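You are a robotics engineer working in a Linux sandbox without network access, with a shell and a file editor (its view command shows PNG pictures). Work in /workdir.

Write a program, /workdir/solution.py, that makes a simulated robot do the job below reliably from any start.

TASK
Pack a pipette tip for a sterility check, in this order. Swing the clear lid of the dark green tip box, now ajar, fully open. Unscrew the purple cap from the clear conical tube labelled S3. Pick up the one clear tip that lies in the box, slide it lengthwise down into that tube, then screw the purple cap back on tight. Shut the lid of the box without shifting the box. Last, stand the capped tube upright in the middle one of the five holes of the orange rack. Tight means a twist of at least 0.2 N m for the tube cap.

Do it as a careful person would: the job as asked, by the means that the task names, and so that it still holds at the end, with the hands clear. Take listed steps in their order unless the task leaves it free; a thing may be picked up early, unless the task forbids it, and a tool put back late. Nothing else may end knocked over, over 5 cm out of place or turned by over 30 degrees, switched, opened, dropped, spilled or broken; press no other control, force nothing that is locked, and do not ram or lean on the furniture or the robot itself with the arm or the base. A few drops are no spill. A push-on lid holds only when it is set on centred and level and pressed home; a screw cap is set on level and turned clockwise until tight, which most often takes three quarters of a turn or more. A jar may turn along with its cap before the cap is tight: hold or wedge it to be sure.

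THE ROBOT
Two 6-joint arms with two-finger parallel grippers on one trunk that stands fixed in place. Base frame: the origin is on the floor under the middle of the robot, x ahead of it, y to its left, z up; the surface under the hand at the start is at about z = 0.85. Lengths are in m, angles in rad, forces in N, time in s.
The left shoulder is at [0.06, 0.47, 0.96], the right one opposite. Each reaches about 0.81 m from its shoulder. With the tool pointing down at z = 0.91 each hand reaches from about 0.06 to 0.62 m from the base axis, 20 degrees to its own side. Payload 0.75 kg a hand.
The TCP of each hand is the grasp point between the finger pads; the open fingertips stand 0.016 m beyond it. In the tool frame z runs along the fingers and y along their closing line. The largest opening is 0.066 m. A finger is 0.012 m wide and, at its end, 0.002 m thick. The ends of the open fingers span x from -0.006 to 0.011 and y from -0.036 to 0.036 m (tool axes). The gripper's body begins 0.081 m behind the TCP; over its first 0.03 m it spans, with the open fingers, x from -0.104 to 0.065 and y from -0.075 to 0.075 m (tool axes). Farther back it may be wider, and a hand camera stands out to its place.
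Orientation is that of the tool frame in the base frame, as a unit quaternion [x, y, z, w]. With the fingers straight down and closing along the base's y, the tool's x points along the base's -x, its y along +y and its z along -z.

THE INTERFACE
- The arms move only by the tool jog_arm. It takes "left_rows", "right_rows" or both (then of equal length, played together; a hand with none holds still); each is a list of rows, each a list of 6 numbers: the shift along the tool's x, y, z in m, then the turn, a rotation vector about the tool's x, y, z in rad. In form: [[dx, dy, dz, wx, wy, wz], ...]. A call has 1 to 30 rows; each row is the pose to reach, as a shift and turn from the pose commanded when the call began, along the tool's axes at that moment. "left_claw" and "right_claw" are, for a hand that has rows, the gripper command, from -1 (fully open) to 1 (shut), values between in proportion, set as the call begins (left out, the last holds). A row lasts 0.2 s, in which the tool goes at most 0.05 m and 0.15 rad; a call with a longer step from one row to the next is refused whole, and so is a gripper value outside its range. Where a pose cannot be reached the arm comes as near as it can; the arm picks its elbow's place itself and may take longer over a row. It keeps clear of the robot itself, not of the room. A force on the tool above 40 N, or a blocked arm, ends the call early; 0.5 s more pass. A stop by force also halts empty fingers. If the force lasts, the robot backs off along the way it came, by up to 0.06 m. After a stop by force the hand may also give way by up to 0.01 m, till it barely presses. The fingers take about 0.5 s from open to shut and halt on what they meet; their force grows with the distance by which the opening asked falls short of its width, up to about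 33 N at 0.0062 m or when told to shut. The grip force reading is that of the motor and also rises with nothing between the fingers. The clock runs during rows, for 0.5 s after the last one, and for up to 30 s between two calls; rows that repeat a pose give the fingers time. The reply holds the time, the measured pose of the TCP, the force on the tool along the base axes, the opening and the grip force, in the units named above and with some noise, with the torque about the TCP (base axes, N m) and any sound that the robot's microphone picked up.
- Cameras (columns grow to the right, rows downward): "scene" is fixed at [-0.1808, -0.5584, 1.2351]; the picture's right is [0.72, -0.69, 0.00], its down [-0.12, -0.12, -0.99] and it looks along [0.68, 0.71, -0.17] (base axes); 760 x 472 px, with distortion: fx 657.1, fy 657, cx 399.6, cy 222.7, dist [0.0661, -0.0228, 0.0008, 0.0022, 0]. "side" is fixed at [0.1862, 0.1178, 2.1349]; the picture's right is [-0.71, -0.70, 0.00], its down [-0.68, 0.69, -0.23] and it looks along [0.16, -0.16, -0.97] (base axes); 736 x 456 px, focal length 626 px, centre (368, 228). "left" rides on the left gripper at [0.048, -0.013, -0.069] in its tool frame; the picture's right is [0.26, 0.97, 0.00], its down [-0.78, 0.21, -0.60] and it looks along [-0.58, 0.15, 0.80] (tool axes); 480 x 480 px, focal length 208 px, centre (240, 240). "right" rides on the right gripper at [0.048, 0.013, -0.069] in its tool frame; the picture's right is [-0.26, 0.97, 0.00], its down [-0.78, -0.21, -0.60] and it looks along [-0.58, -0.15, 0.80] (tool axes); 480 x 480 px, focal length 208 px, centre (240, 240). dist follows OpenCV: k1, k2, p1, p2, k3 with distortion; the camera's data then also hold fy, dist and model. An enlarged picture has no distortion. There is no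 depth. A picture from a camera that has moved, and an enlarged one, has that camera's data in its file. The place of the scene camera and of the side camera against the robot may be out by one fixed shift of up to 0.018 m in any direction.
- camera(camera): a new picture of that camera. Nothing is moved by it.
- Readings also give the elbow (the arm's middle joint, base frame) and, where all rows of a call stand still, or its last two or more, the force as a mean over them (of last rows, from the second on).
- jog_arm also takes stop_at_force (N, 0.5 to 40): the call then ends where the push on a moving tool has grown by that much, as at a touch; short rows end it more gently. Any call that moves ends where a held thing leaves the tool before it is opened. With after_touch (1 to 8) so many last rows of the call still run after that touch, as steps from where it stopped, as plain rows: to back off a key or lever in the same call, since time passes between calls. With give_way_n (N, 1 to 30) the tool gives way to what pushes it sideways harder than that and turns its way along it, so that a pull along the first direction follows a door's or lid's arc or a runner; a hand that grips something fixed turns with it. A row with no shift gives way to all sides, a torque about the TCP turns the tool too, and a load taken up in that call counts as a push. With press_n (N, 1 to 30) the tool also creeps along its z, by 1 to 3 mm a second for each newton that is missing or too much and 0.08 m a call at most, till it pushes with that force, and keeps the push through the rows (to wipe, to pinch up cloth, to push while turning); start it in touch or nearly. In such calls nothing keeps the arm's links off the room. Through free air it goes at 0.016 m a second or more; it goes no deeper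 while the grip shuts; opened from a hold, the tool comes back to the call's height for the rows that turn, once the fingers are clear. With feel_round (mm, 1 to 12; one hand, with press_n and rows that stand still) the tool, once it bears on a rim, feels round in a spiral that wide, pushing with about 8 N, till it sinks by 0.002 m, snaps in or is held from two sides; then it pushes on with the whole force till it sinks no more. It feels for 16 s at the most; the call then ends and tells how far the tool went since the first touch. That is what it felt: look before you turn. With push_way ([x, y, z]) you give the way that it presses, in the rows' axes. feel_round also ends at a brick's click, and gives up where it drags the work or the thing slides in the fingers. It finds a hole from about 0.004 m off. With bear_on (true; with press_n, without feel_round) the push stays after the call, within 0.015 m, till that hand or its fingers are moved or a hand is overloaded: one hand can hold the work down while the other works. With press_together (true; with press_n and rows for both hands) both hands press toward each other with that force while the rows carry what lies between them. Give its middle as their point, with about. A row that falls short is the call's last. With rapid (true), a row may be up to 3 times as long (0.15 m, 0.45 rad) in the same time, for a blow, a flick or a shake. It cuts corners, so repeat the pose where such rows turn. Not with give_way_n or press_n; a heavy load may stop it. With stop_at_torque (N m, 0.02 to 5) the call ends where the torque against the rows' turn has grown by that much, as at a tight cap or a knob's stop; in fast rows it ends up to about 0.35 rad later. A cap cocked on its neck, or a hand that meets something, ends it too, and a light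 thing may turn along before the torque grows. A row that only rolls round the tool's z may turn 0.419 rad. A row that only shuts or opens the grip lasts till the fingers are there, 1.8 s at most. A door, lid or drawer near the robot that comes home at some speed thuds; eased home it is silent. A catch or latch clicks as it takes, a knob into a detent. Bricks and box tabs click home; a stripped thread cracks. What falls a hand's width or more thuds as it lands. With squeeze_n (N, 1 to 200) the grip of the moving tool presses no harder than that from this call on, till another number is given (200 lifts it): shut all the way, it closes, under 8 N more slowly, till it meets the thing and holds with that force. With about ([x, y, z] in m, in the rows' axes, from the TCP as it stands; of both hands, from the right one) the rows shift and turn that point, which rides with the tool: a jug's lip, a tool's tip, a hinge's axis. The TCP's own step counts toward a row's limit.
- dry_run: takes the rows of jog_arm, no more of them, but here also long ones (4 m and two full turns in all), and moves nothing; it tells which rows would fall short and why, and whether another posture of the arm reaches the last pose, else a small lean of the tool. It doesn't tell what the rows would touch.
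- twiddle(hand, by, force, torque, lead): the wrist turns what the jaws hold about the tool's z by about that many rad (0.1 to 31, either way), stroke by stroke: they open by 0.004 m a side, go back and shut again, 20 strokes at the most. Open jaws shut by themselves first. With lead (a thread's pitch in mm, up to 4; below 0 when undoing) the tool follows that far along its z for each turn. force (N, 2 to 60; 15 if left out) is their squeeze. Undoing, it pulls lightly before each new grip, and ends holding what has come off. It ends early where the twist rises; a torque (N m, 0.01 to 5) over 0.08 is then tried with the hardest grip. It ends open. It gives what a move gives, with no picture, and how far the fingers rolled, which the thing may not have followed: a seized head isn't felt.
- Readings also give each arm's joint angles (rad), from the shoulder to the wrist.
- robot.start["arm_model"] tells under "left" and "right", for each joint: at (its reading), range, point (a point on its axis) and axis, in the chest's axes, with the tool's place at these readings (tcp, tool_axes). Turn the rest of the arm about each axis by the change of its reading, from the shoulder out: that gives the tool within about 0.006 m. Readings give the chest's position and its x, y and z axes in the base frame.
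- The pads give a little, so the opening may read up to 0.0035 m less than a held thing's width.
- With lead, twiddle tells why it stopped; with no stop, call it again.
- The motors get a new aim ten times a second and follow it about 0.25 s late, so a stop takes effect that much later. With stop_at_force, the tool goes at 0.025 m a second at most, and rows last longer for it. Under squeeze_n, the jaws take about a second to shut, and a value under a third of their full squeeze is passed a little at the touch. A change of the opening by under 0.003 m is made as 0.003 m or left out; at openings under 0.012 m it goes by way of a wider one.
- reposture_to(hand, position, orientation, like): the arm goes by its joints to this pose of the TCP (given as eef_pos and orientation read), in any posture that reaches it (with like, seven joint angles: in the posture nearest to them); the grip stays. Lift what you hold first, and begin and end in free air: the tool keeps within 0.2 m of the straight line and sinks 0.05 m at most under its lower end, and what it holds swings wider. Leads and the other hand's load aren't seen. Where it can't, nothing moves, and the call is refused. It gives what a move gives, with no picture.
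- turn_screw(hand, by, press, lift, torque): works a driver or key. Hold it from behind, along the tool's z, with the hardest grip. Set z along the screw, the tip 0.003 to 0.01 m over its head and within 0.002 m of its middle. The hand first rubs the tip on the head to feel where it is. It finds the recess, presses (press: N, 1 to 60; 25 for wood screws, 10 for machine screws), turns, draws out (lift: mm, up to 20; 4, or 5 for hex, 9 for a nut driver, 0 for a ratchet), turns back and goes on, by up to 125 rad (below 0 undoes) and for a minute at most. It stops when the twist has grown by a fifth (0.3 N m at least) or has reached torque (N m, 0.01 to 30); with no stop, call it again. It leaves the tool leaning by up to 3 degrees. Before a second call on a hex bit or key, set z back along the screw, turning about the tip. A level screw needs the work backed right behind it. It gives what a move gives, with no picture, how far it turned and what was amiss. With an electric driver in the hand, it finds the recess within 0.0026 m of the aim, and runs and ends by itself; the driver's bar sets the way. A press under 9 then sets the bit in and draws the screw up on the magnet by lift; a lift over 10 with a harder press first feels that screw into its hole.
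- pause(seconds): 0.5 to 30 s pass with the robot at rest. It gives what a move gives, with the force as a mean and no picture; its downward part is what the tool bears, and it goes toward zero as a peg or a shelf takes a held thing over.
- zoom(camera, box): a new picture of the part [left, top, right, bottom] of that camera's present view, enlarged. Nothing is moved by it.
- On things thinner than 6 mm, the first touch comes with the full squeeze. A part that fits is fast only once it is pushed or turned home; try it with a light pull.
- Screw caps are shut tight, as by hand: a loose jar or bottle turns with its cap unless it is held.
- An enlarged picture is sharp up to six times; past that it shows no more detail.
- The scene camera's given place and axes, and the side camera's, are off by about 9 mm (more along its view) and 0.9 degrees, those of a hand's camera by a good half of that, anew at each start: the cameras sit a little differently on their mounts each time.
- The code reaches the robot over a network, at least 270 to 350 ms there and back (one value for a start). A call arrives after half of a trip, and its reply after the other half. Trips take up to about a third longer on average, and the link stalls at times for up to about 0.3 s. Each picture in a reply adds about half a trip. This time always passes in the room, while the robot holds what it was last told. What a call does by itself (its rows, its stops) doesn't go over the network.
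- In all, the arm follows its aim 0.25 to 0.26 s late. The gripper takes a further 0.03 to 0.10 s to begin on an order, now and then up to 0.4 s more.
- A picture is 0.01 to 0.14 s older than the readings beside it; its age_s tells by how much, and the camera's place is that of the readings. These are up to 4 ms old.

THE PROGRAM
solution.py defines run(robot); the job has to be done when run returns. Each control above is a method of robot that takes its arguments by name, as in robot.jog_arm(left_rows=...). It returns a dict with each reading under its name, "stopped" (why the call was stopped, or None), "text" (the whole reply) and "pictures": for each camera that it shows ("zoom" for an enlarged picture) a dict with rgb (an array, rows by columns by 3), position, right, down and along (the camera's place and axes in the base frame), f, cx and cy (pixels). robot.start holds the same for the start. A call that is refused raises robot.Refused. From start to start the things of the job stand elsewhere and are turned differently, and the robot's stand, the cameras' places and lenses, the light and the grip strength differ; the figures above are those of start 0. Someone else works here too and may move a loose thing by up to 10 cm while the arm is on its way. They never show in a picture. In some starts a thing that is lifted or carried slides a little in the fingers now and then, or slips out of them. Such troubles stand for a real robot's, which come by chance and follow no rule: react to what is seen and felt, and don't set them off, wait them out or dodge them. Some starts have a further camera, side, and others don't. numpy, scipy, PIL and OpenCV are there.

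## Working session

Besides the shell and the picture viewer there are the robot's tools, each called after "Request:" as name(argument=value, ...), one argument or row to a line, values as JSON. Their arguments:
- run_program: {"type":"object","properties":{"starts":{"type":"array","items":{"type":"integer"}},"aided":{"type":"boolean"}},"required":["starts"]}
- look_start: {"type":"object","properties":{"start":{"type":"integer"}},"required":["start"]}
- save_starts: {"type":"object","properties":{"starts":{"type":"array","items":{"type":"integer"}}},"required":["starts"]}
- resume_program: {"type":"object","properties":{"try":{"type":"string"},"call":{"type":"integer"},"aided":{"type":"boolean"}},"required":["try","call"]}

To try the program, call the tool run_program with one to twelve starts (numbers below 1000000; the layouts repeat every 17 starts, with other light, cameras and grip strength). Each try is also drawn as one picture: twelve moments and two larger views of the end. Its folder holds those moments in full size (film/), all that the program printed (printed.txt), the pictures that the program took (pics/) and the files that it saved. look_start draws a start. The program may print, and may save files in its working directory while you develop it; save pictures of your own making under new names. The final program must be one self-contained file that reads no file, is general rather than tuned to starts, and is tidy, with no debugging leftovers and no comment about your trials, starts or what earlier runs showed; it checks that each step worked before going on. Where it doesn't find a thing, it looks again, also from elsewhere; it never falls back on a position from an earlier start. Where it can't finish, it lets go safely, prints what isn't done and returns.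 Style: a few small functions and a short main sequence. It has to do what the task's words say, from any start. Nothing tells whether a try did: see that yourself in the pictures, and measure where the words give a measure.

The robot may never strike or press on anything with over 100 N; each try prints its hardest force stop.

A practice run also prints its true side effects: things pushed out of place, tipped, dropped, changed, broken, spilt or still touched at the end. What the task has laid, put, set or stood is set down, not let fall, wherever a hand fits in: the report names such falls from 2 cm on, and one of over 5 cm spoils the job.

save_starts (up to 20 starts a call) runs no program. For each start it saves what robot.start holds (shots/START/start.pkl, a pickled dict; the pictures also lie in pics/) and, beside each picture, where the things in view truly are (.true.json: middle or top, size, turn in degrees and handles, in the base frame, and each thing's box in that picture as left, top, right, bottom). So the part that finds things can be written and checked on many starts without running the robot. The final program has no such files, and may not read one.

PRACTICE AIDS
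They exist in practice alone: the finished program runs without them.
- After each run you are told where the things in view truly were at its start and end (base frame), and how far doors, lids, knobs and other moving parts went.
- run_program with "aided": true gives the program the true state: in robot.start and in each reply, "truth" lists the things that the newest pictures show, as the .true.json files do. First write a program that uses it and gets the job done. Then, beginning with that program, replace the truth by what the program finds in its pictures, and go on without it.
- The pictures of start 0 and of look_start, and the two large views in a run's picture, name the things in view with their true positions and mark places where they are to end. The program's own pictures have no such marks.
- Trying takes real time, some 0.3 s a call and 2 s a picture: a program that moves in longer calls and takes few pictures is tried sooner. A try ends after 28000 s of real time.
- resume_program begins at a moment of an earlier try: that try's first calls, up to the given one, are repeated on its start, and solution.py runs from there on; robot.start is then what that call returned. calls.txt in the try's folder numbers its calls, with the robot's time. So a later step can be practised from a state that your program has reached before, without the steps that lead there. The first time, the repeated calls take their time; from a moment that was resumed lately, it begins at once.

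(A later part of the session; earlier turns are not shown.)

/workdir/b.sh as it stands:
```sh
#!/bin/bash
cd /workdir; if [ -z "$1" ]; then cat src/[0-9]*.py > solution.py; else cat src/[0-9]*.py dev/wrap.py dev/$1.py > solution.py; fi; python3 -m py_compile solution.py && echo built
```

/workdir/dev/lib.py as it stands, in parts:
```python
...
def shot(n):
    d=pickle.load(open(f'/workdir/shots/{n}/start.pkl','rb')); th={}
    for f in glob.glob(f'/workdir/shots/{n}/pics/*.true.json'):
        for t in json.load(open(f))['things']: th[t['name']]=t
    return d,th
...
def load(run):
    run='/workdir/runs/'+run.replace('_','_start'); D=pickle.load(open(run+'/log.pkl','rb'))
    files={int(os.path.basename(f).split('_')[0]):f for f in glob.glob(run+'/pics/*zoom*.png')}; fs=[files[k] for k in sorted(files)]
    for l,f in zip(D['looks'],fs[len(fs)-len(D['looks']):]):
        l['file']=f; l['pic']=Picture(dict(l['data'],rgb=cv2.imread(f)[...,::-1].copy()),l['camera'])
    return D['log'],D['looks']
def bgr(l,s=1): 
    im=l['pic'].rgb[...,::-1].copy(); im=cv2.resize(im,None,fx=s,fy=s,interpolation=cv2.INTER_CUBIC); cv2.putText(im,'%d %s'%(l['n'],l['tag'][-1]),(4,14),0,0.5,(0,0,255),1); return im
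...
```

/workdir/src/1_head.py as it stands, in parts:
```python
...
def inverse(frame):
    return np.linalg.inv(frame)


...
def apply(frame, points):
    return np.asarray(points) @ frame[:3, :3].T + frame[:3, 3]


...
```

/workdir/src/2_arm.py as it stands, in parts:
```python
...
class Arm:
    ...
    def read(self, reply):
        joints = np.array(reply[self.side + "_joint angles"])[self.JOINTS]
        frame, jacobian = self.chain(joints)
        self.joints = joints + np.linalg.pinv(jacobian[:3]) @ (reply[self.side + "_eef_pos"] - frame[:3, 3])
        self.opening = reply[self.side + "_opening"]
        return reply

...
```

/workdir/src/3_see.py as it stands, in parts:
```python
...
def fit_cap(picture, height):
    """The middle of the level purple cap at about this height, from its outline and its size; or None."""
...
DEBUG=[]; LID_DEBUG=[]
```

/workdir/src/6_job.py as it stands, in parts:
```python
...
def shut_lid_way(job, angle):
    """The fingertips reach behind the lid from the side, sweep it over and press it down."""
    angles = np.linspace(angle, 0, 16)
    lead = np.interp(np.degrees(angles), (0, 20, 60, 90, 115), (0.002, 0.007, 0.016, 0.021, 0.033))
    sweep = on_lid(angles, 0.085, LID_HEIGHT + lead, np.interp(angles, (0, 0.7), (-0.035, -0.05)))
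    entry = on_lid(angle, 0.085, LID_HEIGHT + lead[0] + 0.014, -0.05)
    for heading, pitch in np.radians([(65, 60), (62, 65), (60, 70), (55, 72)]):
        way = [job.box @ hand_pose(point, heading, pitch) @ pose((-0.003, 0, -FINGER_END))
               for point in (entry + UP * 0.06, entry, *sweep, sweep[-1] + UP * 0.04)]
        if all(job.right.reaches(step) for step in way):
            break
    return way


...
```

View /workdir/v/a.png

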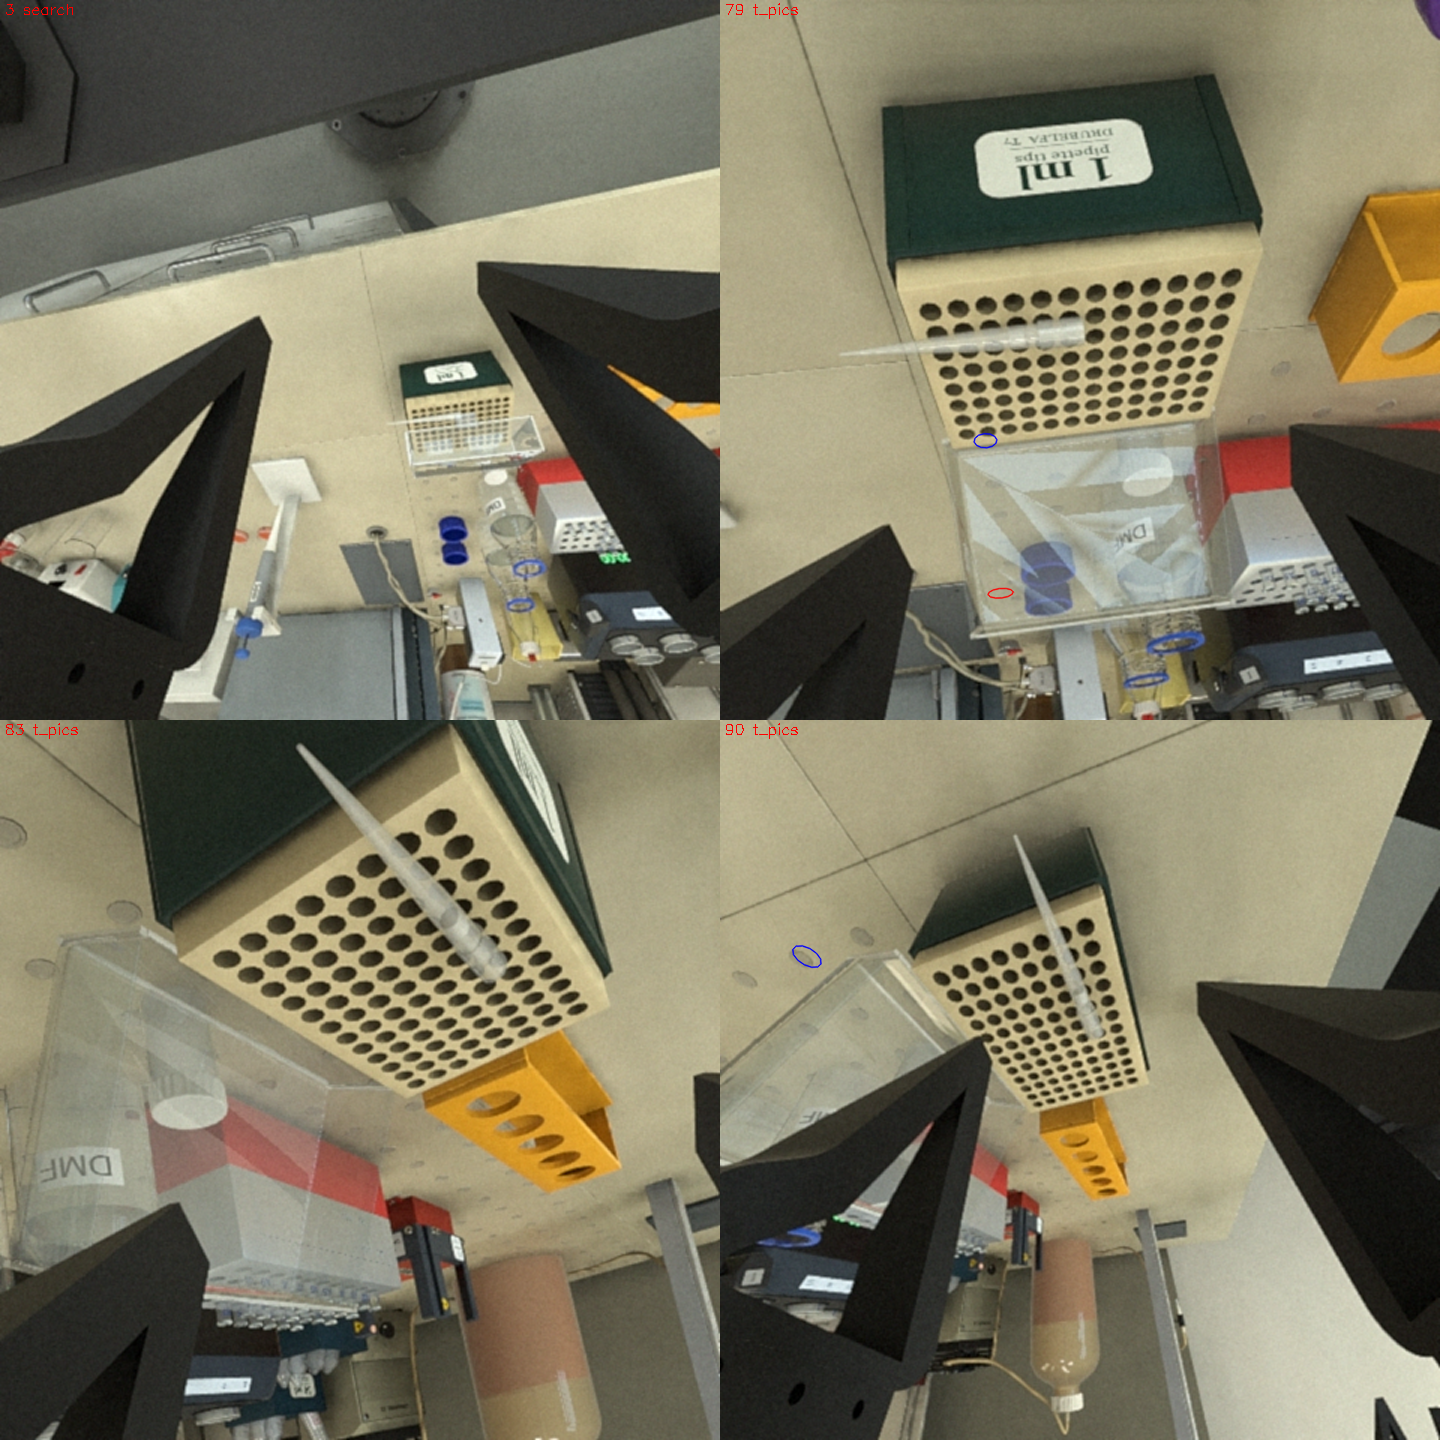

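```bash
cd /workdir && sed -i 's/lead\[0\] + 0.014, -0.05)/lead[0] + 0.022, -0.05)/' src/6_job.py && python3 dev/t9.py | tail -1 && ./b.sh x4
```

```text
['115/6', '109/0', '102/0', '95/0', '87/0', '80/0', '72/0', '64/0', '56/0', '49/0', '41/0', '34/1', '27/0', '20/1', '13/0', '5/1', '-3/0', '-3/40']
built
```

Request:
run_program(
  starts=[2,14,4],
  aided=true,
)

```text
start 2: the program ran to its end; ended at 226 s after 112 calls; force stops 0; side effects: sample is still touched; sample/cap is still touched; picture: runs/010_start2/film.png
truly, at the start (base frame, m): tip box lid middle [0.437, -0.15, 0.972], turned to 29.8 degrees (shut 0.0, open 115.0); sample tube middle [0.46, -0.037, 0.906], turned 147.0 degrees; fresh pipette tip middle [0.399, -0.194, 0.943], turned 8.0 degrees; tube rack hole 3 top [0.463, 0.11, 0.854], turned -90.0 degrees; tip box middle [0.42, -0.15, 0.895], turned -90.0 degrees; tube cap middle [0.46, -0.037, 0.96], turned 147.0 degrees; sample pot cap middle [0.569, -0.096, 0.901], turned -90.0 degrees; pipette plunger middle [0.59, -0.45, 1.096], slid to -0.0 (shut 0.0, open 0.014); dispensing stand middle [0.41, 0.725, 0.98], turned -90.0 degrees; sample pot middle [0.569, -0.096, 0.877], turned -90.0 degrees; hand pipette middle [0.59, -0.45, 0.985], turned -90.0 degrees; glass vial middle [0.62, -0.011, 0.943], turned -77.0 degrees; glass vial middle [0.62, 0.005, 0.943], turned -64.0 degrees; glass vial middle [0.62, 0.021, 0.943], turned -101.0 degrees; tube rack middle [0.463, 0.11, 0.877], turned -90.0 degrees
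truly, at the end (base frame, m): tip box lid middle [0.513, -0.15, 0.963], turned to 115.0 degrees (shut 0.0, open 115.0); sample tube middle [0.29, -0.037, 0.939], turned 141.0 degrees; fresh pipette tip middle [0.399, -0.194, 0.943], turned 8.0 degrees; tube rack hole 3 top [0.463, 0.11, 0.854], turned -90.0 degrees; tube cap middle [0.29, -0.037, 0.996], turned -17.0 degrees; tip box middle [0.421, -0.15, 0.895], turned -90.0 degrees; tube rack middle [0.463, 0.11, 0.877], turned -90.0 degrees; sample pot cap middle [0.569, -0.096, 0.901], turned -90.0 degrees; sample pot middle [0.569, -0.096, 0.877], turned -90.0 degrees; glass vial middle [0.62, -0.011, 0.943], turned -77.0 degrees; glass vial middle [0.62, 0.005, 0.943], turned -64.0 degrees; glass vial middle [0.62, 0.021, 0.943], turned -101.0 degrees; glass vial middle [0.62, 0.037, 0.943], turned -88.0 degrees; glass vial middle [0.62, 0.053, 0.943], turned -75.0 degrees; glass vial middle [0.62, 0.07, 0.943], turned -62.0 degrees; glass vial middle [0.62, 0.086, 0.943], turned -99.0 degrees
truly, parts that move: tip box lid turns from 0 (shut) to 115 (open) degrees: 29.8 at the start, 29.8 to 115 on the way, 115 at the end; pipette plunger slides from 0 (shut) to 14 (open) mm: -0 at the start, -0 to -0 on the way, -0 at the end
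  cal right [-0.  -0.2  0.4 -1.5 -1.  -1.4] [-0.  -0.   0.  -2.7  0.3 -0.8] [-0.2 -0.1 -0.1] box [ 0.424  -0.1539  0.9401] -0.7 misfit [0.4 0.3 0.5 0.3 0.4 0.2]
  cal left [ 1.1  0.   0.4 -1.6  1.1 -0.4] [16.1 -1.1  1.5  2.1 -2.3 -7.5] [ 0.3 -0.  -0. ] box [ 0.424  -0.1539  0.9401] -0.7 misfit [0.2 0.1 0.2 0.2 0.1 0.2]
== survey: call 50 t=72 lid 29.8 box [0.42, -0.15, 0.895] -90.0 tube [0.46, -0.037, 0.906] 0 cap [0.46, -0.037, 0.96] tip [0.399, -0.194, 0.943]
lid 28.500000000000004
lid 114.00000000000001
== open_lid: call 71 t=114 lid 115.0 box [0.421, -0.15, 0.895] -90.0 tube [0.46, -0.037, 0.906] 0 cap [0.46, -0.037, 0.96] tip [0.399, -0.194, 0.943]
place [ 0.2951 -0.04    0.9584] [ 0.4667 -0.0413  0.9584]
== bring_tube_near: call 92 t=155 lid 115.0 box [0.421, -0.15, 0.895] -90.0 tube [0.291, -0.036, 0.906] 0 cap [0.291, -0.036, 0.96] tip [0.399, -0.194, 0.943]
== hold_tube: call 101 t=172 lid 115.0 box [0.421, -0.15, 0.895] -90.0 tube [0.291, -0.036, 0.907] 0 cap [0.291, -0.036, 0.961] tip [0.399, -0.194, 0.943]
  #109 twiddle 
== unscrew_cap: call 112 t=226 lid 115.0 box [0.421, -0.15, 0.895] -90.0 tube [0.29, -0.037, 0.939] 1 cap [0.29, -0.037, 0.996] tip [0.399, -0.194, 0.943]
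Traceback (most recent call last):
  File "solution.py", line 835, in drive
    f(JOB); checkpoint(f.__name__)
    ~^^^^^
  File "solution.py", line 770, in park_cap
    arm.go(moved(goal, UP * 0.135), 0.01)
    ~~~~~~^^^^^^^^^^^^^^^^^^^^^^^^^^^^^^^
  File "solution.py", line 191, in go
    self.follow(between(self.pose, goal, step))
    ~~~~~~~~~~~^^^^^^^^^^^^^^^^^^^^^^^^^^^^^^^^
  File "solution.py", line 805, in follow
    q0=self.joints; s0=self.trim; r=_follow(self,poses,**k); g=self.solve(poses[-1],self.joints)
                                    ~~~~~~~^^^^^^^^^^^^^^^^
  File "solution.py", line 178, in follow
    raise Trouble(f"the {self.side} arm can't reach that far")
<run_path>.Trouble: the right arm can't reach that far

start 14: the program ran to its end; ended at 244 s after 115 calls; force stops 0; side effects: sample is still touched; sample/cap is still touched; picture: runs/010_start14/film.png
truly, at the start (base frame, m): tip box lid middle [0.537, -0.05, 0.972], turned to 29.8 degrees (shut 0.0, open 115.0); sample tube middle [0.397, 0.027, 0.906], turned 141.0 degrees; fresh pipette tip middle [0.499, -0.094, 0.943], turned 8.0 degrees; tube rack hole 3 top [0.563, 0.21, 0.854], turned -90.0 degrees; tube cap middle [0.397, 0.027, 0.96], turned 141.0 degrees; tip box middle [0.52, -0.05, 0.895], turned -90.0 degrees; tube rack middle [0.563, 0.21, 0.877], turned -90.0 degrees
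truly, at the end (base frame, m): tip box lid middle [0.615, -0.045, 0.965], turned to 113.1 degrees (shut 0.0, open 115.0); sample tube middle [0.396, -0.083, 0.931], turned 135.0 degrees; fresh pipette tip middle [0.503, -0.09, 0.943], turned 8.0 degrees; tube rack hole 3 top [0.563, 0.21, 0.854], turned -90.0 degrees; tube cap middle [0.395, -0.083, 0.988], turned -7.0 degrees; tip box middle [0.524, -0.046, 0.895], turned -90.0 degrees; sample pot cap middle [0.669, 0.004, 0.901], turned -90.0 degrees; sample pot middle [0.669, 0.004, 0.877], turned -90.0 degrees; tube rack middle [0.563, 0.21, 0.877], turned -90.0 degrees; glass vial middle [0.72, 0.089, 0.943], turned -77.0 degrees; glass vial middle [0.72, 0.105, 0.943], turned -64.0 degrees; tip drawer middle [0.525, -0.35, 0.716], slid to 0.0 (shut 0.0, open 0.38); glass vial middle [0.72, 0.121, 0.943], turned -101.0 degrees; glass bottle middle [0.764, 0.023, 0.921], turned -86.0 degrees; glass vial middle [0.72, 0.137, 0.943], turned -88.0 degrees; hand pipette middle [0.69, -0.35, 0.985], turned -90.0 degrees
truly, parts that move: tip box lid turns from 0 (shut) to 115 (open) degrees: 29.8 at the start, 26.6 to 113.1 on the way, 113.1 at the end; pipette plunger slides from 0 (shut) to 14 (open) mm: -0 at the start, -0 to -0 on the way, -0 at the end; tip drawer slides from 0 (shut) to 380 (open) mm: 0 at the start, 0 to 0 on the way, 0 at the end
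  cal right [-0.  -0.3 -0.   4.7  3.  -2.6] [ 0.  -0.   0.  -3.   2.4  0.8] [0.1 0.1 0.1] box [ 0.4974 -0.0332  0.9401] 1.7 misfit [0.5 0.4 0.6 0.4 0.3 0.3]
  cal left [-1.9 -0.3 -0.1  1.7  0.8 -2.9] [-32.4   6.1  -2.5  -4.7  -2.6   8.9] [ 0.4 -0.   0.1] box [ 0.4974 -0.0332  0.9401] 1.7 misfit [0.1 0.2 0.2 0.2 0.2 0.2]
== survey: call 50 t=74 lid 29.8 box [0.52, -0.05, 0.895] -90.0 tube [0.397, 0.027, 0.906] 0 cap [0.397, 0.027, 0.96] tip [0.499, -0.094, 0.943]
lid 29.500000000000004
lid 113.5
== open_lid: call 71 t=118 lid 113.1 box [0.524, -0.046, 0.895] -90.0 tube [0.397, 0.027, 0.906] 0 cap [0.397, 0.027, 0.96] tip [0.503, -0.09, 0.943]
place [ 0.3758 -0.0699  0.9593] [0.372  0.0401 0.9593]
== bring_tube_near: call 88 t=152 lid 113.1 box [0.524, -0.046, 0.895] -90.0 tube [0.396, -0.082, 0.906] 0 cap [0.396, -0.082, 0.96] tip [0.503, -0.09, 0.943]
== hold_tube: call 103 t=180 lid 113.1 box [0.524, -0.046, 0.895] -90.0 tube [0.397, -0.082, 0.907] 0 cap [0.397, -0.082, 0.961] tip [0.503, -0.09, 0.943]
  #113 twiddle 
Traceback (most recent call last):
  File "solution.py", line 835, in drive
    f(JOB); checkpoint(f.__name__)
    ~^^^^^
  File "solution.py", line 761, in unscrew_cap
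    arm.go(moved(arm.pose, UP * 0.035), 0.006, 0.005)
    ~~~~~~^^^^^^^^^^^^^^^^^^^^^^^^^^^^^^^^^^^^^^^^^^^
  File "solution.py", line 197, in go
    raise Trouble(f"something is in the way of the {self.side} hand")
<run_path>.Trouble: something is in the way of the right hand

start 4: the program ran to its end; ended at 194 s after 91 calls; force stops 0; side effects: sample is still touched; picture: runs/010_start4/film.png
truly, at the start (base frame, m): tip box lid middle [0.437, -0.2, 0.972], turned to 29.8 degrees (shut 0.0, open 115.0); sample tube middle [0.322, -0.029, 0.906], turned -161.0 degrees; fresh pipette tip middle [0.399, -0.244, 0.943], turned 8.0 degrees; tube cap middle [0.322, -0.029, 0.96], turned -161.0 degrees; tip box middle [0.42, -0.2, 0.895], turned -90.0 degrees; dispensing stand middle [0.41, 0.675, 0.98], turned -90.0 degrees; sample pot cap middle [0.569, -0.146, 0.901], turned -90.0 degrees; sample pot middle [0.569, -0.146, 0.877], turned -90.0 degrees; pipette plunger middle [0.59, -0.5, 1.096], slid to -0.0 (shut 0.0, open 0.014); hand pipette middle [0.59, -0.5, 0.985], turned -90.0 degrees; glass vial middle [0.62, -0.061, 0.943], turned -77.0 degrees; tube rack middle [0.463, 0.06, 0.877], turned -90.0 degrees; carboy cap middle [0.704, 0.667, 1.034], turned -90.0 degrees; glass vial middle [0.62, -0.045, 0.943], turned -64.0 degrees
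truly, at the end (base frame, m): tip box lid middle [0.514, -0.2, 0.963], turned to 115.0 degrees (shut 0.0, open 115.0); sample tube middle [0.318, -0.028, 0.907], turned -149.0 degrees; fresh pipette tip middle [0.401, -0.244, 0.943], turned 8.0 degrees; tube rack hole 3 top [0.463, 0.06, 0.854], turned -90.0 degrees; tube cap middle [0.319, -0.028, 0.963], turned 49.0 degrees; tube rack middle [0.463, 0.06, 0.877], turned -90.0 degrees; tip box middle [0.422, -0.2, 0.895], turned -90.0 degrees; sample pot cap middle [0.569, -0.146, 0.901], turned -90.0 degrees; sample pot middle [0.569, -0.146, 0.877], turned -90.0 degrees; glass vial middle [0.62, -0.029, 0.943], turned -101.0 degrees; glass vial middle [0.62, -0.013, 0.943], turned -88.0 degrees; glass vial middle [0.62, -0.045, 0.943], turned -64.0 degrees; glass vial middle [0.62, 0.004, 0.943], turned -75.0 degrees; glass vial middle [0.62, -0.061, 0.943], turned -77.0 degrees; glass vial middle [0.62, 0.02, 0.943], turned -62.0 degrees; glass vial middle [0.62, 0.036, 0.943], turned -99.0 degrees
truly, parts that move: tip box lid turns from 0 (shut) to 115 (open) degrees: 29.8 at the start, 29.8 to 115 on the way, 115 at the end; pipette plunger slides from 0 (shut) to 14 (open) mm: -0 at the start, -0 to -0 on the way, -0 at the end
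  cal right [ 0.  -0.1  0.1  4.8  1.4  0.3] [-0.  -0.   0.   6.1  1.7  3. ] [ 0.2 -0.2 -0.2] box [ 0.4075 -0.1859  0.9385] 1.3 misfit [0.4 0.6 0.2 0.6 0.7 0.2]
  cal left [ 0.4 -0.  -0.5 -5.3 -1.5 -2.4] [-31.6   1.   -5.9  -5.4  -0.   -2.2] [-0.5 -0.5 -0.2] box [ 0.4075 -0.1859  0.9385] 1.3 misfit [0.3 0.4 0.6 0.4 0.5 0.6]
== survey: call 51 t=76 lid 29.8 box [0.42, -0.2, 0.895] -90.0 tube [0.322, -0.029, 0.906] 0 cap [0.322, -0.029, 0.96] tip [0.399, -0.244, 0.943]
lid 29.000000000000004
lid 113.5
== open_lid: call 71 t=119 lid 115.0 box [0.422, -0.2, 0.895] -90.0 tube [0.322, -0.029, 0.906] 0 cap [0.322, -0.029, 0.96] tip [0.401, -0.244, 0.943]
place [ 0.3064 -0.0194  0.9545] [ 0.3064 -0.0194  0.9545]
== bring_tube_near: call 72 t=121 lid 115.0 box [0.422, -0.2, 0.895] -90.0 tube [0.322, -0.029, 0.906] 0 cap [0.322, -0.029, 0.96] tip [0.401, -0.244, 0.943]
== hold_tube: call 83 t=143 lid 115.0 box [0.422, -0.2, 0.895] -90.0 tube [0.323, -0.028, 0.907] 0 cap [0.323, -0.028, 0.961] tip [0.401, -0.244, 0.943]
  #91 twiddle 
Traceback (most recent call last):
  File "solution.py", line 835, in drive
    f(JOB); checkpoint(f.__name__)
    ~^^^^^
  File "solution.py", line 759, in unscrew_cap
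    check_hold(arm, 2 * CAP_RADIUS, "the cap")
    ~~~~~~~~~~^^^^^^^^^^^^^^^^^^^^^^^^^^^^^^^^
  File "solution.py", line 692, in check_hold
    raise Trouble(f"the {arm.side} hand hasn't got {name}")
<run_path>.Trouble: the right hand hasn't got the cap
```

```bash
cd /workdir; cat > dev/tr.py <<'EOF'
exec(open('/workdir/dev/lib.py').read())
run,lo,hi=sys.argv[1],int(sys.argv[2]),int(sys.argv[3]); L,looks=load(run); names=sys.argv[4].split(',') if len(sys.argv)>4 else []
N=dict(lid='tip box lid',box='tip box',tube='sample tube',cap='tube cap',tip='fresh pipette tip',rack='tube rack')
for n,name,k,r in L:
    if not lo<=n<=hi: continue
    if name=='follow': print('     miss',r['miss'].round(1)); continue
    if 'clock' not in r: print(n,name); continue
    side='left' if 'left_rows' in k or k.get('hand')=='left' else 'right'
    out='%d %s %s t=%.0f rows=%d'%(n,name[:6],side[0],r['clock'],len(k.get(side+'_rows',[])))+' p=%s op=%.4f F=%s Tz=%.2f q6=%.2f'%(np.round(r[side+'_eef_pos'],4),r[side+'_opening'],np.round(r[side+'_ft_force']).astype(int),r[side+'_torque'][2],r[side+'_joint angles'][6])
    for a in names:
        t=r['truth'].get(N[a])
        if t: out+=' %s%s'%(a,t['now'] if a=='lid' else '%s y%s t%s'%(t['centre'],t.get('yaw'),t.get('tilt')))
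    print(out)
    if name=='twiddle' or r['stopped'] or 'press_n' in k or 'sound' in r['text']: print('      ',{a:b for a,b in k.items() if 'rows' not in a},[x for x in r['text'].split('\n') if not x.startswith(('left_','right_','chest','clock'))], [a for a in r if not a.startswith(('left_','right_','chest','clock'))])
EOF
python3 dev/tr.py 010_2 103 112 tube,cap; python3 dev/tr.py 010_14 110 115 tube,cap;  python3 dev/tr.py 010_4 89 91 tube,cap; python3 dev/tr.py 010_14 52 66 lid,box
```

```text
103 jog_ar r t=175 rows=1 p=[ 0.2918 -0.0385  1.0317] op=0.0660 F=[-3 -7 -5] Tz=0.03 q6=1.10 tube[0.291, -0.036, 0.907] y134.0 t0 cap[0.291, -0.036, 0.961] y134.0 t0
104 zoom
105 jog_ar r t=177 rows=6 p=[ 0.2915 -0.0383  1.0319] op=0.0499 F=[3 5 1] Tz=-0.04 q6=1.10 tube[0.291, -0.036, 0.908] y134.0 t0 cap[0.291, -0.036, 0.962] y134.0 t0
106 jog_ar r t=179 rows=6 p=[ 0.2905 -0.0375  0.9914] op=0.0499 F=[-4 -8 -7] Tz=0.02 q6=1.10 tube[0.291, -0.036, 0.908] y134.0 t0 cap[0.291, -0.036, 0.962] y134.0 t0
     miss [ 0.6 -0.2 -2.3]
107 jog_ar r t=181 rows=4 p=[ 0.2904 -0.0368  0.9946] op=0.0499 F=[-1 -4 -3] Tz=0.04 q6=1.10 tube[0.291, -0.036, 0.908] y134.0 t0 cap[0.291, -0.036, 0.962] y134.0 t0
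     miss [0.5 0.5 0.9]
108 jog_ar r t=183 rows=6 p=[ 0.2901 -0.038   0.9709] op=0.0499 F=[-2 -2 -3] Tz=-0.03 q6=1.10 tube[0.291, -0.036, 0.908] y134.0 t0 cap[0.291, -0.036, 0.962] y134.0 t0
     miss [ 0.2 -0.7 -0.8]
109 twiddl r t=220 rows=0 p=[ 0.2884 -0.0374  0.9752] op=0.0340 F=[-2 -4  0] Tz=-0.07 q6=-2.90 tube[0.289, -0.034, 0.909] y141.0 t1 cap[0.289, -0.034, 0.965] y-17.0 t1
       {'hand': 'right', 'by': -12, 'force': 30, 'torque': 1.0, 'lead': np.int64(-3)} ['fingers rolled: -3.718', 'strokes: 5', 'stopped: the arm has no room for the strokes'] ['stopped', 'text', 'fingers rolled', 'strokes', 'truth']
110 jog_ar r t=223 rows=10 p=[ 0.2878 -0.0399  1.0028] op=0.0340 F=[ -9 -16 -17] Tz=0.00 q6=-2.91 tube[0.289, -0.038, 0.936] y141.0 t1 cap[0.289, -0.037, 0.992] y-17.0 t1
     miss [-0.5 -2.4 -7.4]
111 jog_ar r t=225 rows=5 p=[ 0.2889 -0.0399  1.006 ] op=0.0340 F=[-11 -25 -19] Tz=0.04 q6=-2.91 tube[0.29, -0.037, 0.939] y141.0 t1 cap[0.29, -0.037, 0.996] y-17.0 t1
     miss [ 0.6 -2.4 -4.2]
112 pause r t=226 rows=0 p=[ 0.2892 -0.0397  1.0058] op=0.0340 F=[-10 -23 -19] Tz=0.04 q6=-2.91 tube[0.29, -0.037, 0.939] y141.0 t1 cap[0.29, -0.037, 0.996] y-17.0 t1
110 jog_ar r t=191 rows=4 p=[ 0.3942 -0.0696  0.9927] op=0.0502 F=[4 7 1] Tz=0.00 q6=0.92 tube[0.397, -0.082, 0.908] y135.0 t0 cap[0.397, -0.081, 0.962] y135.0 t0
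     miss [-0.2  0.4 -0.2]
111 jog_ar r t=193 rows=6 p=[ 0.3933 -0.0714  0.9702] op=0.0502 F=[ -8 -10  -7] Tz=-0.02 q6=0.92 tube[0.397, -0.082, 0.908] y135.0 t0 cap[0.397, -0.081, 0.962] y135.0 t0
     miss [-1.  -1.4 -0.7]
112 jog_ar r t=195 rows=4 p=[ 0.3941 -0.0702  0.9719] op=0.0502 F=[-2 -3 -3] Tz=-0.04 q6=0.92 tube[0.397, -0.082, 0.908] y135.0 t0 cap[0.397, -0.081, 0.962] y135.0 t0
     miss [-0.2 -0.2  1. ]
113 twiddl r t=238 rows=0 p=[ 0.3924 -0.0706  0.9727] op=0.0338 F=[6 8 4] Tz=-0.11 q6=-2.74 tube[0.394, -0.082, 0.907] y135.0 t1 cap[0.394, -0.083, 0.963] y-7.0 t1
       {'hand': 'right', 'by': -12, 'force': 30, 'torque': 1.0, 'lead': np.int64(-3)} ['fingers rolled: -3.84', 'strokes: 5', 'stopped: the arm has no room for the strokes'] ['stopped', 'text', 'fingers rolled', 'strokes', 'truth']
114 jog_ar r t=241 rows=10 p=[ 0.3919 -0.0723  0.992 ] op=0.0338 F=[ -9 -12 -16] Tz=0.02 q6=-2.75 tube[0.393, -0.084, 0.926] y135.0 t0 cap[0.393, -0.084, 0.983] y-7.0 t0
     miss [ -0.6  -1.7 -15.3]
115 jog_ar r t=244 rows=7 p=[ 0.3943 -0.0712  0.9971] op=0.0338 F=[ 5  5 -8] Tz=0.05 q6=-2.75 tube[0.396, -0.083, 0.931] y135.0 t1 cap[0.395, -0.083, 0.988] y-7.0 t1
     miss [  1.8  -0.6 -10.4]
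89 jog_ar r t=153 rows=6 p=[ 0.3224 -0.0208  0.968 ] op=0.0499 F=[1 1 0] Tz=-0.01 q6=1.04 tube[0.322, -0.029, 0.907] y-161.0 t0 cap[0.323, -0.029, 0.961] y-161.0 t0
     miss [ 0.8 -0.4 -0.9]
90 jog_ar r t=155 rows=4 p=[ 0.3213 -0.0204  0.968 ] op=0.0499 F=[-4 -6 -5] Tz=0.04 q6=1.04 tube[0.322, -0.029, 0.907] y-161.0 t0 cap[0.322, -0.029, 0.961] y-161.0 t0
     miss [-0.3 -0.1 -0.8]
91 twiddl r t=194 rows=0 p=[ 0.3185 -0.0201  1.018 ] op=0.0660 F=[-11 -20 -11] Tz=-0.02 q6=-1.25 tube[0.318, -0.028, 0.907] y-149.0 t0 cap[0.319, -0.028, 0.963] y49.0 t0
       {'hand': 'right', 'by': -12, 'force': 30, 'torque': 1.0, 'lead': np.int64(-3)} ['stopped: the force on the tool changed by as much as was asked; the commanded pose is now the measured one', 'fingers rolled: -3.665', 'strokes: 2'] ['stopped', 'text', 'fingers rolled', 'strokes', 'truth']
52 jog_ar r t=77 rows=1 p=[ 0.5276 -0.1457  1.1016] op=0.0661 F=[ 0  0 -2] Tz=-0.08 q6=-0.84 lid29.8 box[0.52, -0.05, 0.895] y-90.0 t0
53 zoom
54 repost r t=81 rows=0 p=[ 0.4278 -0.0231  1.0371] op=0.0661 F=[ 9 22  0] Tz=-0.32 q6=1.63 lid26.6 box[0.524, -0.046, 0.895] y-90.0 t0
55 jog_ar r t=82 rows=1 p=[ 0.4276 -0.023   1.0373] op=0.0661 F=[3 6 0] Tz=0.03 q6=1.63 lid26.6 box[0.524, -0.046, 0.895] y-90.0 t0
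56 jog_ar r t=85 rows=6 p=[ 0.4279 -0.0233  1.0378] op=0.0338 F=[-1 -3 -3] Tz=0.31 q6=1.63 lid26.6 box[0.524, -0.046, 0.895] y-90.0 t0
57 jog_ar r t=87 rows=7 p=[ 0.4267 -0.0205  0.9878] op=0.0338 F=[ 3 11  2] Tz=-0.32 q6=1.78 lid26.6 box[0.524, -0.046, 0.895] y-90.0 t0
     miss [-0.3  2.  -1.6]
58 jog_ar r t=89 rows=7 p=[ 0.456  -0.0224  0.9679] op=0.0338 F=[-2 -4 -3] Tz=0.35 q6=1.76 lid26.6 box[0.524, -0.046, 0.895] y-90.0 t0
     miss [-1.1 -0.6 -3.5]
59 jog_ar r t=91 rows=4 p=[ 0.4579 -0.0215  0.9722] op=0.0338 F=[1 3 0] Tz=-0.09 q6=1.77 lid26.6 box[0.524, -0.046, 0.895] y-90.0 t0
     miss [0.8 0.3 0.7]
60 jog_ar r t=98 rows=30 p=[ 0.585  -0.0242  0.9933] op=0.0338 F=[-18 -22  -1] Tz=-0.30 q6=1.35 lid102.2 box[0.524, -0.046, 0.895] y-90.0 t0
61 jog_ar r t=100 rows=6 p=[ 0.5947 -0.024   0.9863] op=0.0338 F=[4 4 0] Tz=0.07 q6=1.33 lid113.1 box[0.524, -0.046, 0.895] y-90.0 t0
     miss [ 0.2 -0.6 -1.7]
62 jog_ar r t=102 rows=4 p=[ 0.5948 -0.0241  0.9895] op=0.0338 F=[ 3  2 -2] Tz=0.31 q6=1.33 lid113.1 box[0.524, -0.046, 0.895] y-90.0 t0
     miss [ 0.3 -0.7  1.4]
63 jog_ar r t=104 rows=8 p=[ 0.5307 -0.023   1.0166] op=0.0338 F=[ 0  0 -2] Tz=0.12 q6=1.46 lid113.1 box[0.524, -0.046, 0.895] y-90.0 t0
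     miss [-1.   0.4 -2.9]
64 jog_ar r t=106 rows=7 p=[ 0.533  -0.0279  1.0711] op=0.0338 F=[ -6 -10  -5] Tz=0.03 q6=1.30 lid113.1 box[0.524, -0.046, 0.895] y-90.0 t0
     miss [ 0.3 -2.2  0. ]
65 jog_ar r t=109 rows=6 p=[ 0.5324 -0.0272  1.0727] op=0.0661 F=[ -7 -12  -6] Tz=0.24 q6=1.31 lid113.1 box[0.524, -0.046, 0.895] y-90.0 t0
66 repost r t=111 rows=0 p=[ 0.5278 -0.1466  1.0999] op=0.0661 F=[ 3  2 -6] Tz=-0.15 q6=-0.84 lid113.1 box[0.524, -0.046, 0.895] y-90.0 t0
```

View /workdir/runs/010_start4/film.png

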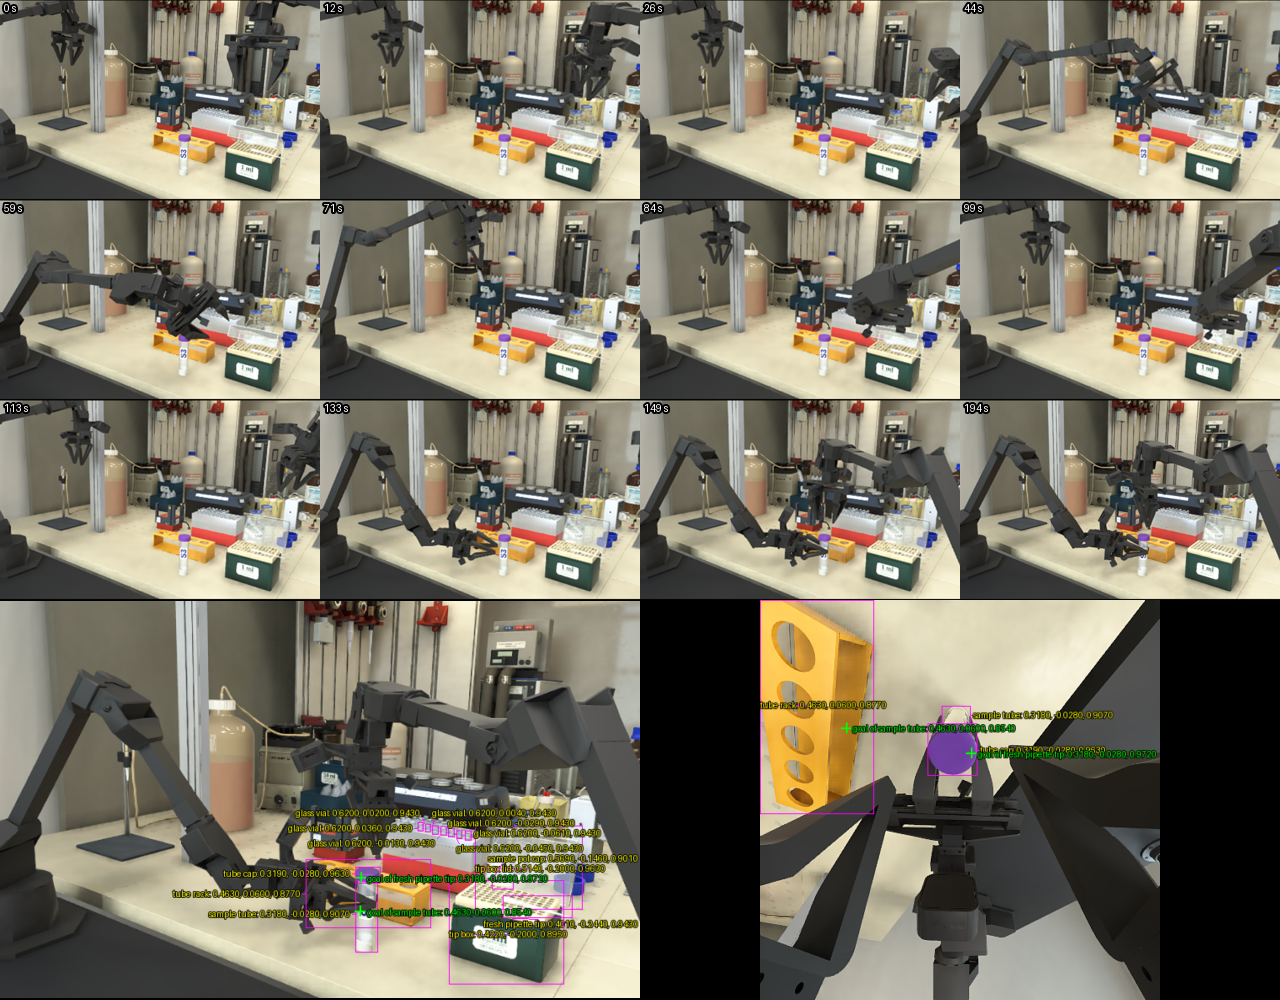

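```bash
cd /workdir && cat > dev/t10.py <<'EOF'
exec(open('/workdir/dev/lib.py').read())
ims=[]
for run in('010_2','010_14','010_4'):
    L,looks=load(run)
    for l in looks:
        T=l['truth']; box=l['job']['box']
        if box is None: continue
        if 'find_cap' in l['tag'] or 'spot' in l['tag']:
            DEBUG.clear(); c=fit_cap(l['pic'],0.96)
            if c is not None:
                tb=np.array(T['tip box']['centre'])+(0,0,0.045)
                print(run,l['n'],l['side'],l['tag'][-2:],'pitch %.0f'%np.degrees(np.arccos(-l['tool'][2,2])),((apply(inverse(box),c)-(T['tube cap']['centre']-tb))*1000).round(1),np.round(DEBUG,2))
        if run!='010_4' and (l['tag'][-1]=='look_at_lid' or l['tag'][-2]=='hold_tube'): ims.append(bgr(l))
    for n,name,k,r in L:
        if 'clock' in r and n>=L[-1][0]-4: print('   ',n,r['left_eef_pos'],r['left_ft_force'],r['left_opening'],np.round(r['left_joint angles'],2))
cv2.imwrite('v/a.png',np.vstack([np.hstack(ims[:3]),np.hstack(ims[3:6])]))
d,th=shot(0); print(d['arm_model']['right']['range'])
EOF
python3 dev/t10.py
```

```text
010_2 46 left ['find_cap', 'search'] pitch 36 [ 0.7  0.  -1. ] [0.17]
010_2 47 left ['search', 'spot'] pitch 36 [ 1.4  0.1 -1.7] [0.09]
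010_2 74 left ['reach_for_cap', 'find_cap'] pitch 38 [ 1.8 -0.8 -1.3] [0.1]
010_2 91 left ['bring_tube_near', 'find_cap'] pitch 39 [ 1.5 -0.6 -1.1] [0.15]
010_2 96 left ['hold_tube', 'find_cap'] pitch 87 [ 1.7 -1.2  1.1] [0.32]
010_2 104 right ['reach_for_cap', 'find_cap'] pitch 0 [ 0.2  0.8 -1.3] [0.18]
    108 [0.2937, -0.0298, 0.9321] [-1.3, -0.3, -0.6] 0.0255 [ 1.16  0.5   0.    2.09  0.07 -1.   -0.02]
    109 [0.2926, -0.0298, 0.9325] [-0.4, 0.9, 0.4] 0.0248 [ 1.16  0.5   0.    2.1   0.07 -1.   -0.01]
    110 [0.2922, -0.0331, 0.9593] [-2.2, 3.5, 13.5] 0.0248 [ 1.16  0.47  0.    2.09  0.07 -1.02 -0.  ]
    111 [0.2931, -0.033, 0.9629] [-1.9, 5.0, 14.4] 0.0248 [ 1.16  0.46  0.    2.09  0.07 -1.03 -0.  ]
    112 [0.2934, -0.0329, 0.9627] [-2.9, 5.1, 14.8] 0.0248 [ 1.16  0.46  0.    2.09  0.07 -1.03 -0.  ]
010_14 46 left ['find_cap', 'search'] pitch 31 [-0.4  0.1 -2.7] [0.1]
010_14 47 left ['search', 'spot'] pitch 31 [-0.2 -0.  -0.8] [0.09]
010_14 74 left ['reach_for_cap', 'find_cap'] pitch 33 [ 0.9 -0.3 -1.4] [0.16]
010_14 87 left ['bring_tube_near', 'find_cap'] pitch 33 [ 0.2 -0.4 -2.1] [0.09]
010_14 92 left ['hold_tube', 'find_cap'] pitch 87 [ 3.2 -3.   1.4] [0.64]
010_14 106 right ['reach_for_cap', 'find_cap'] pitch 0 [-0.7  0.5 -0.8] [0.23]
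    111 [0.3861, -0.0863, 0.9278] [2.2, -3.2, 0.7] 0.0251 [ 1.02  0.69  0.    1.68 -0.11 -0.76  0.11]
    112 [0.3861, -0.0863, 0.9279] [1.4, -3.0, -0.2] 0.0251 [ 1.02  0.69  0.    1.68 -0.11 -0.76  0.11]
    113 [0.383, -0.0867, 0.926] [1.3, -1.4, 0.4] 0.0251 [ 1.02  0.69  0.    1.69 -0.11 -0.76  0.09]
    114 [0.3823, -0.089, 0.9455] [-2.4, 3.3, 7.8] 0.0251 [ 1.03  0.67  0.    1.68 -0.1  -0.78  0.1 ]
    115 [0.3849, -0.0878, 0.9503] [-2.1, 4.8, 9.6] 0.0251 [ 1.02  0.66  0.    1.68 -0.1  -0.78  0.09]
010_4 47 left ['find_cap', 'search'] pitch 20 [ 0.7 -5.  -8. ] [0.35]
010_4 48 left ['search', 'spot'] pitch 20 [ 0.7 -2.3 -4. ] [0.21]
010_4 76 left ['hold_tube', 'find_cap'] pitch 87 [ 2.1 -2.1  0.1] [0.48]
010_4 86 right ['reach_for_cap', 'find_cap'] pitch 0 [-2.3 -0.7 -1.8] [0.13]
    87 [0.3533, -0.004, 0.9229] [1.0, 0.4, -0.1] 0.0257 [ 1.02  0.51  0.    2.07  0.   -0.92  0.09]
    88 [0.3532, -0.0041, 0.9229] [1.3, -0.3, 0.0] 0.0257 [ 1.02  0.51  0.    2.07  0.   -0.92  0.09]
    89 [0.3532, -0.0041, 0.923] [1.0, -0.4, 0.4] 0.0257 [ 1.02  0.51  0.    2.07  0.   -0.92  0.09]
    90 [0.3531, -0.0042, 0.923] [1.1, 0.0, -0.3] 0.0257 [ 1.02  0.51  0.    2.07  0.   -0.92  0.09]
    91 [0.3505, -0.0062, 0.9228] [-0.1, 0.6, -0.3] 0.0248 [ 1.02  0.51  0.    2.07  0.   -0.92  0.09]
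[[-3.05433, 3.05433], [-1.81514, 1.22173], [0.0, 0.0], [0.03491, 3.10669], [-3.05433, 3.05433], [-1.8326, 2.19911], [-3.05433, 3.05433]]
```

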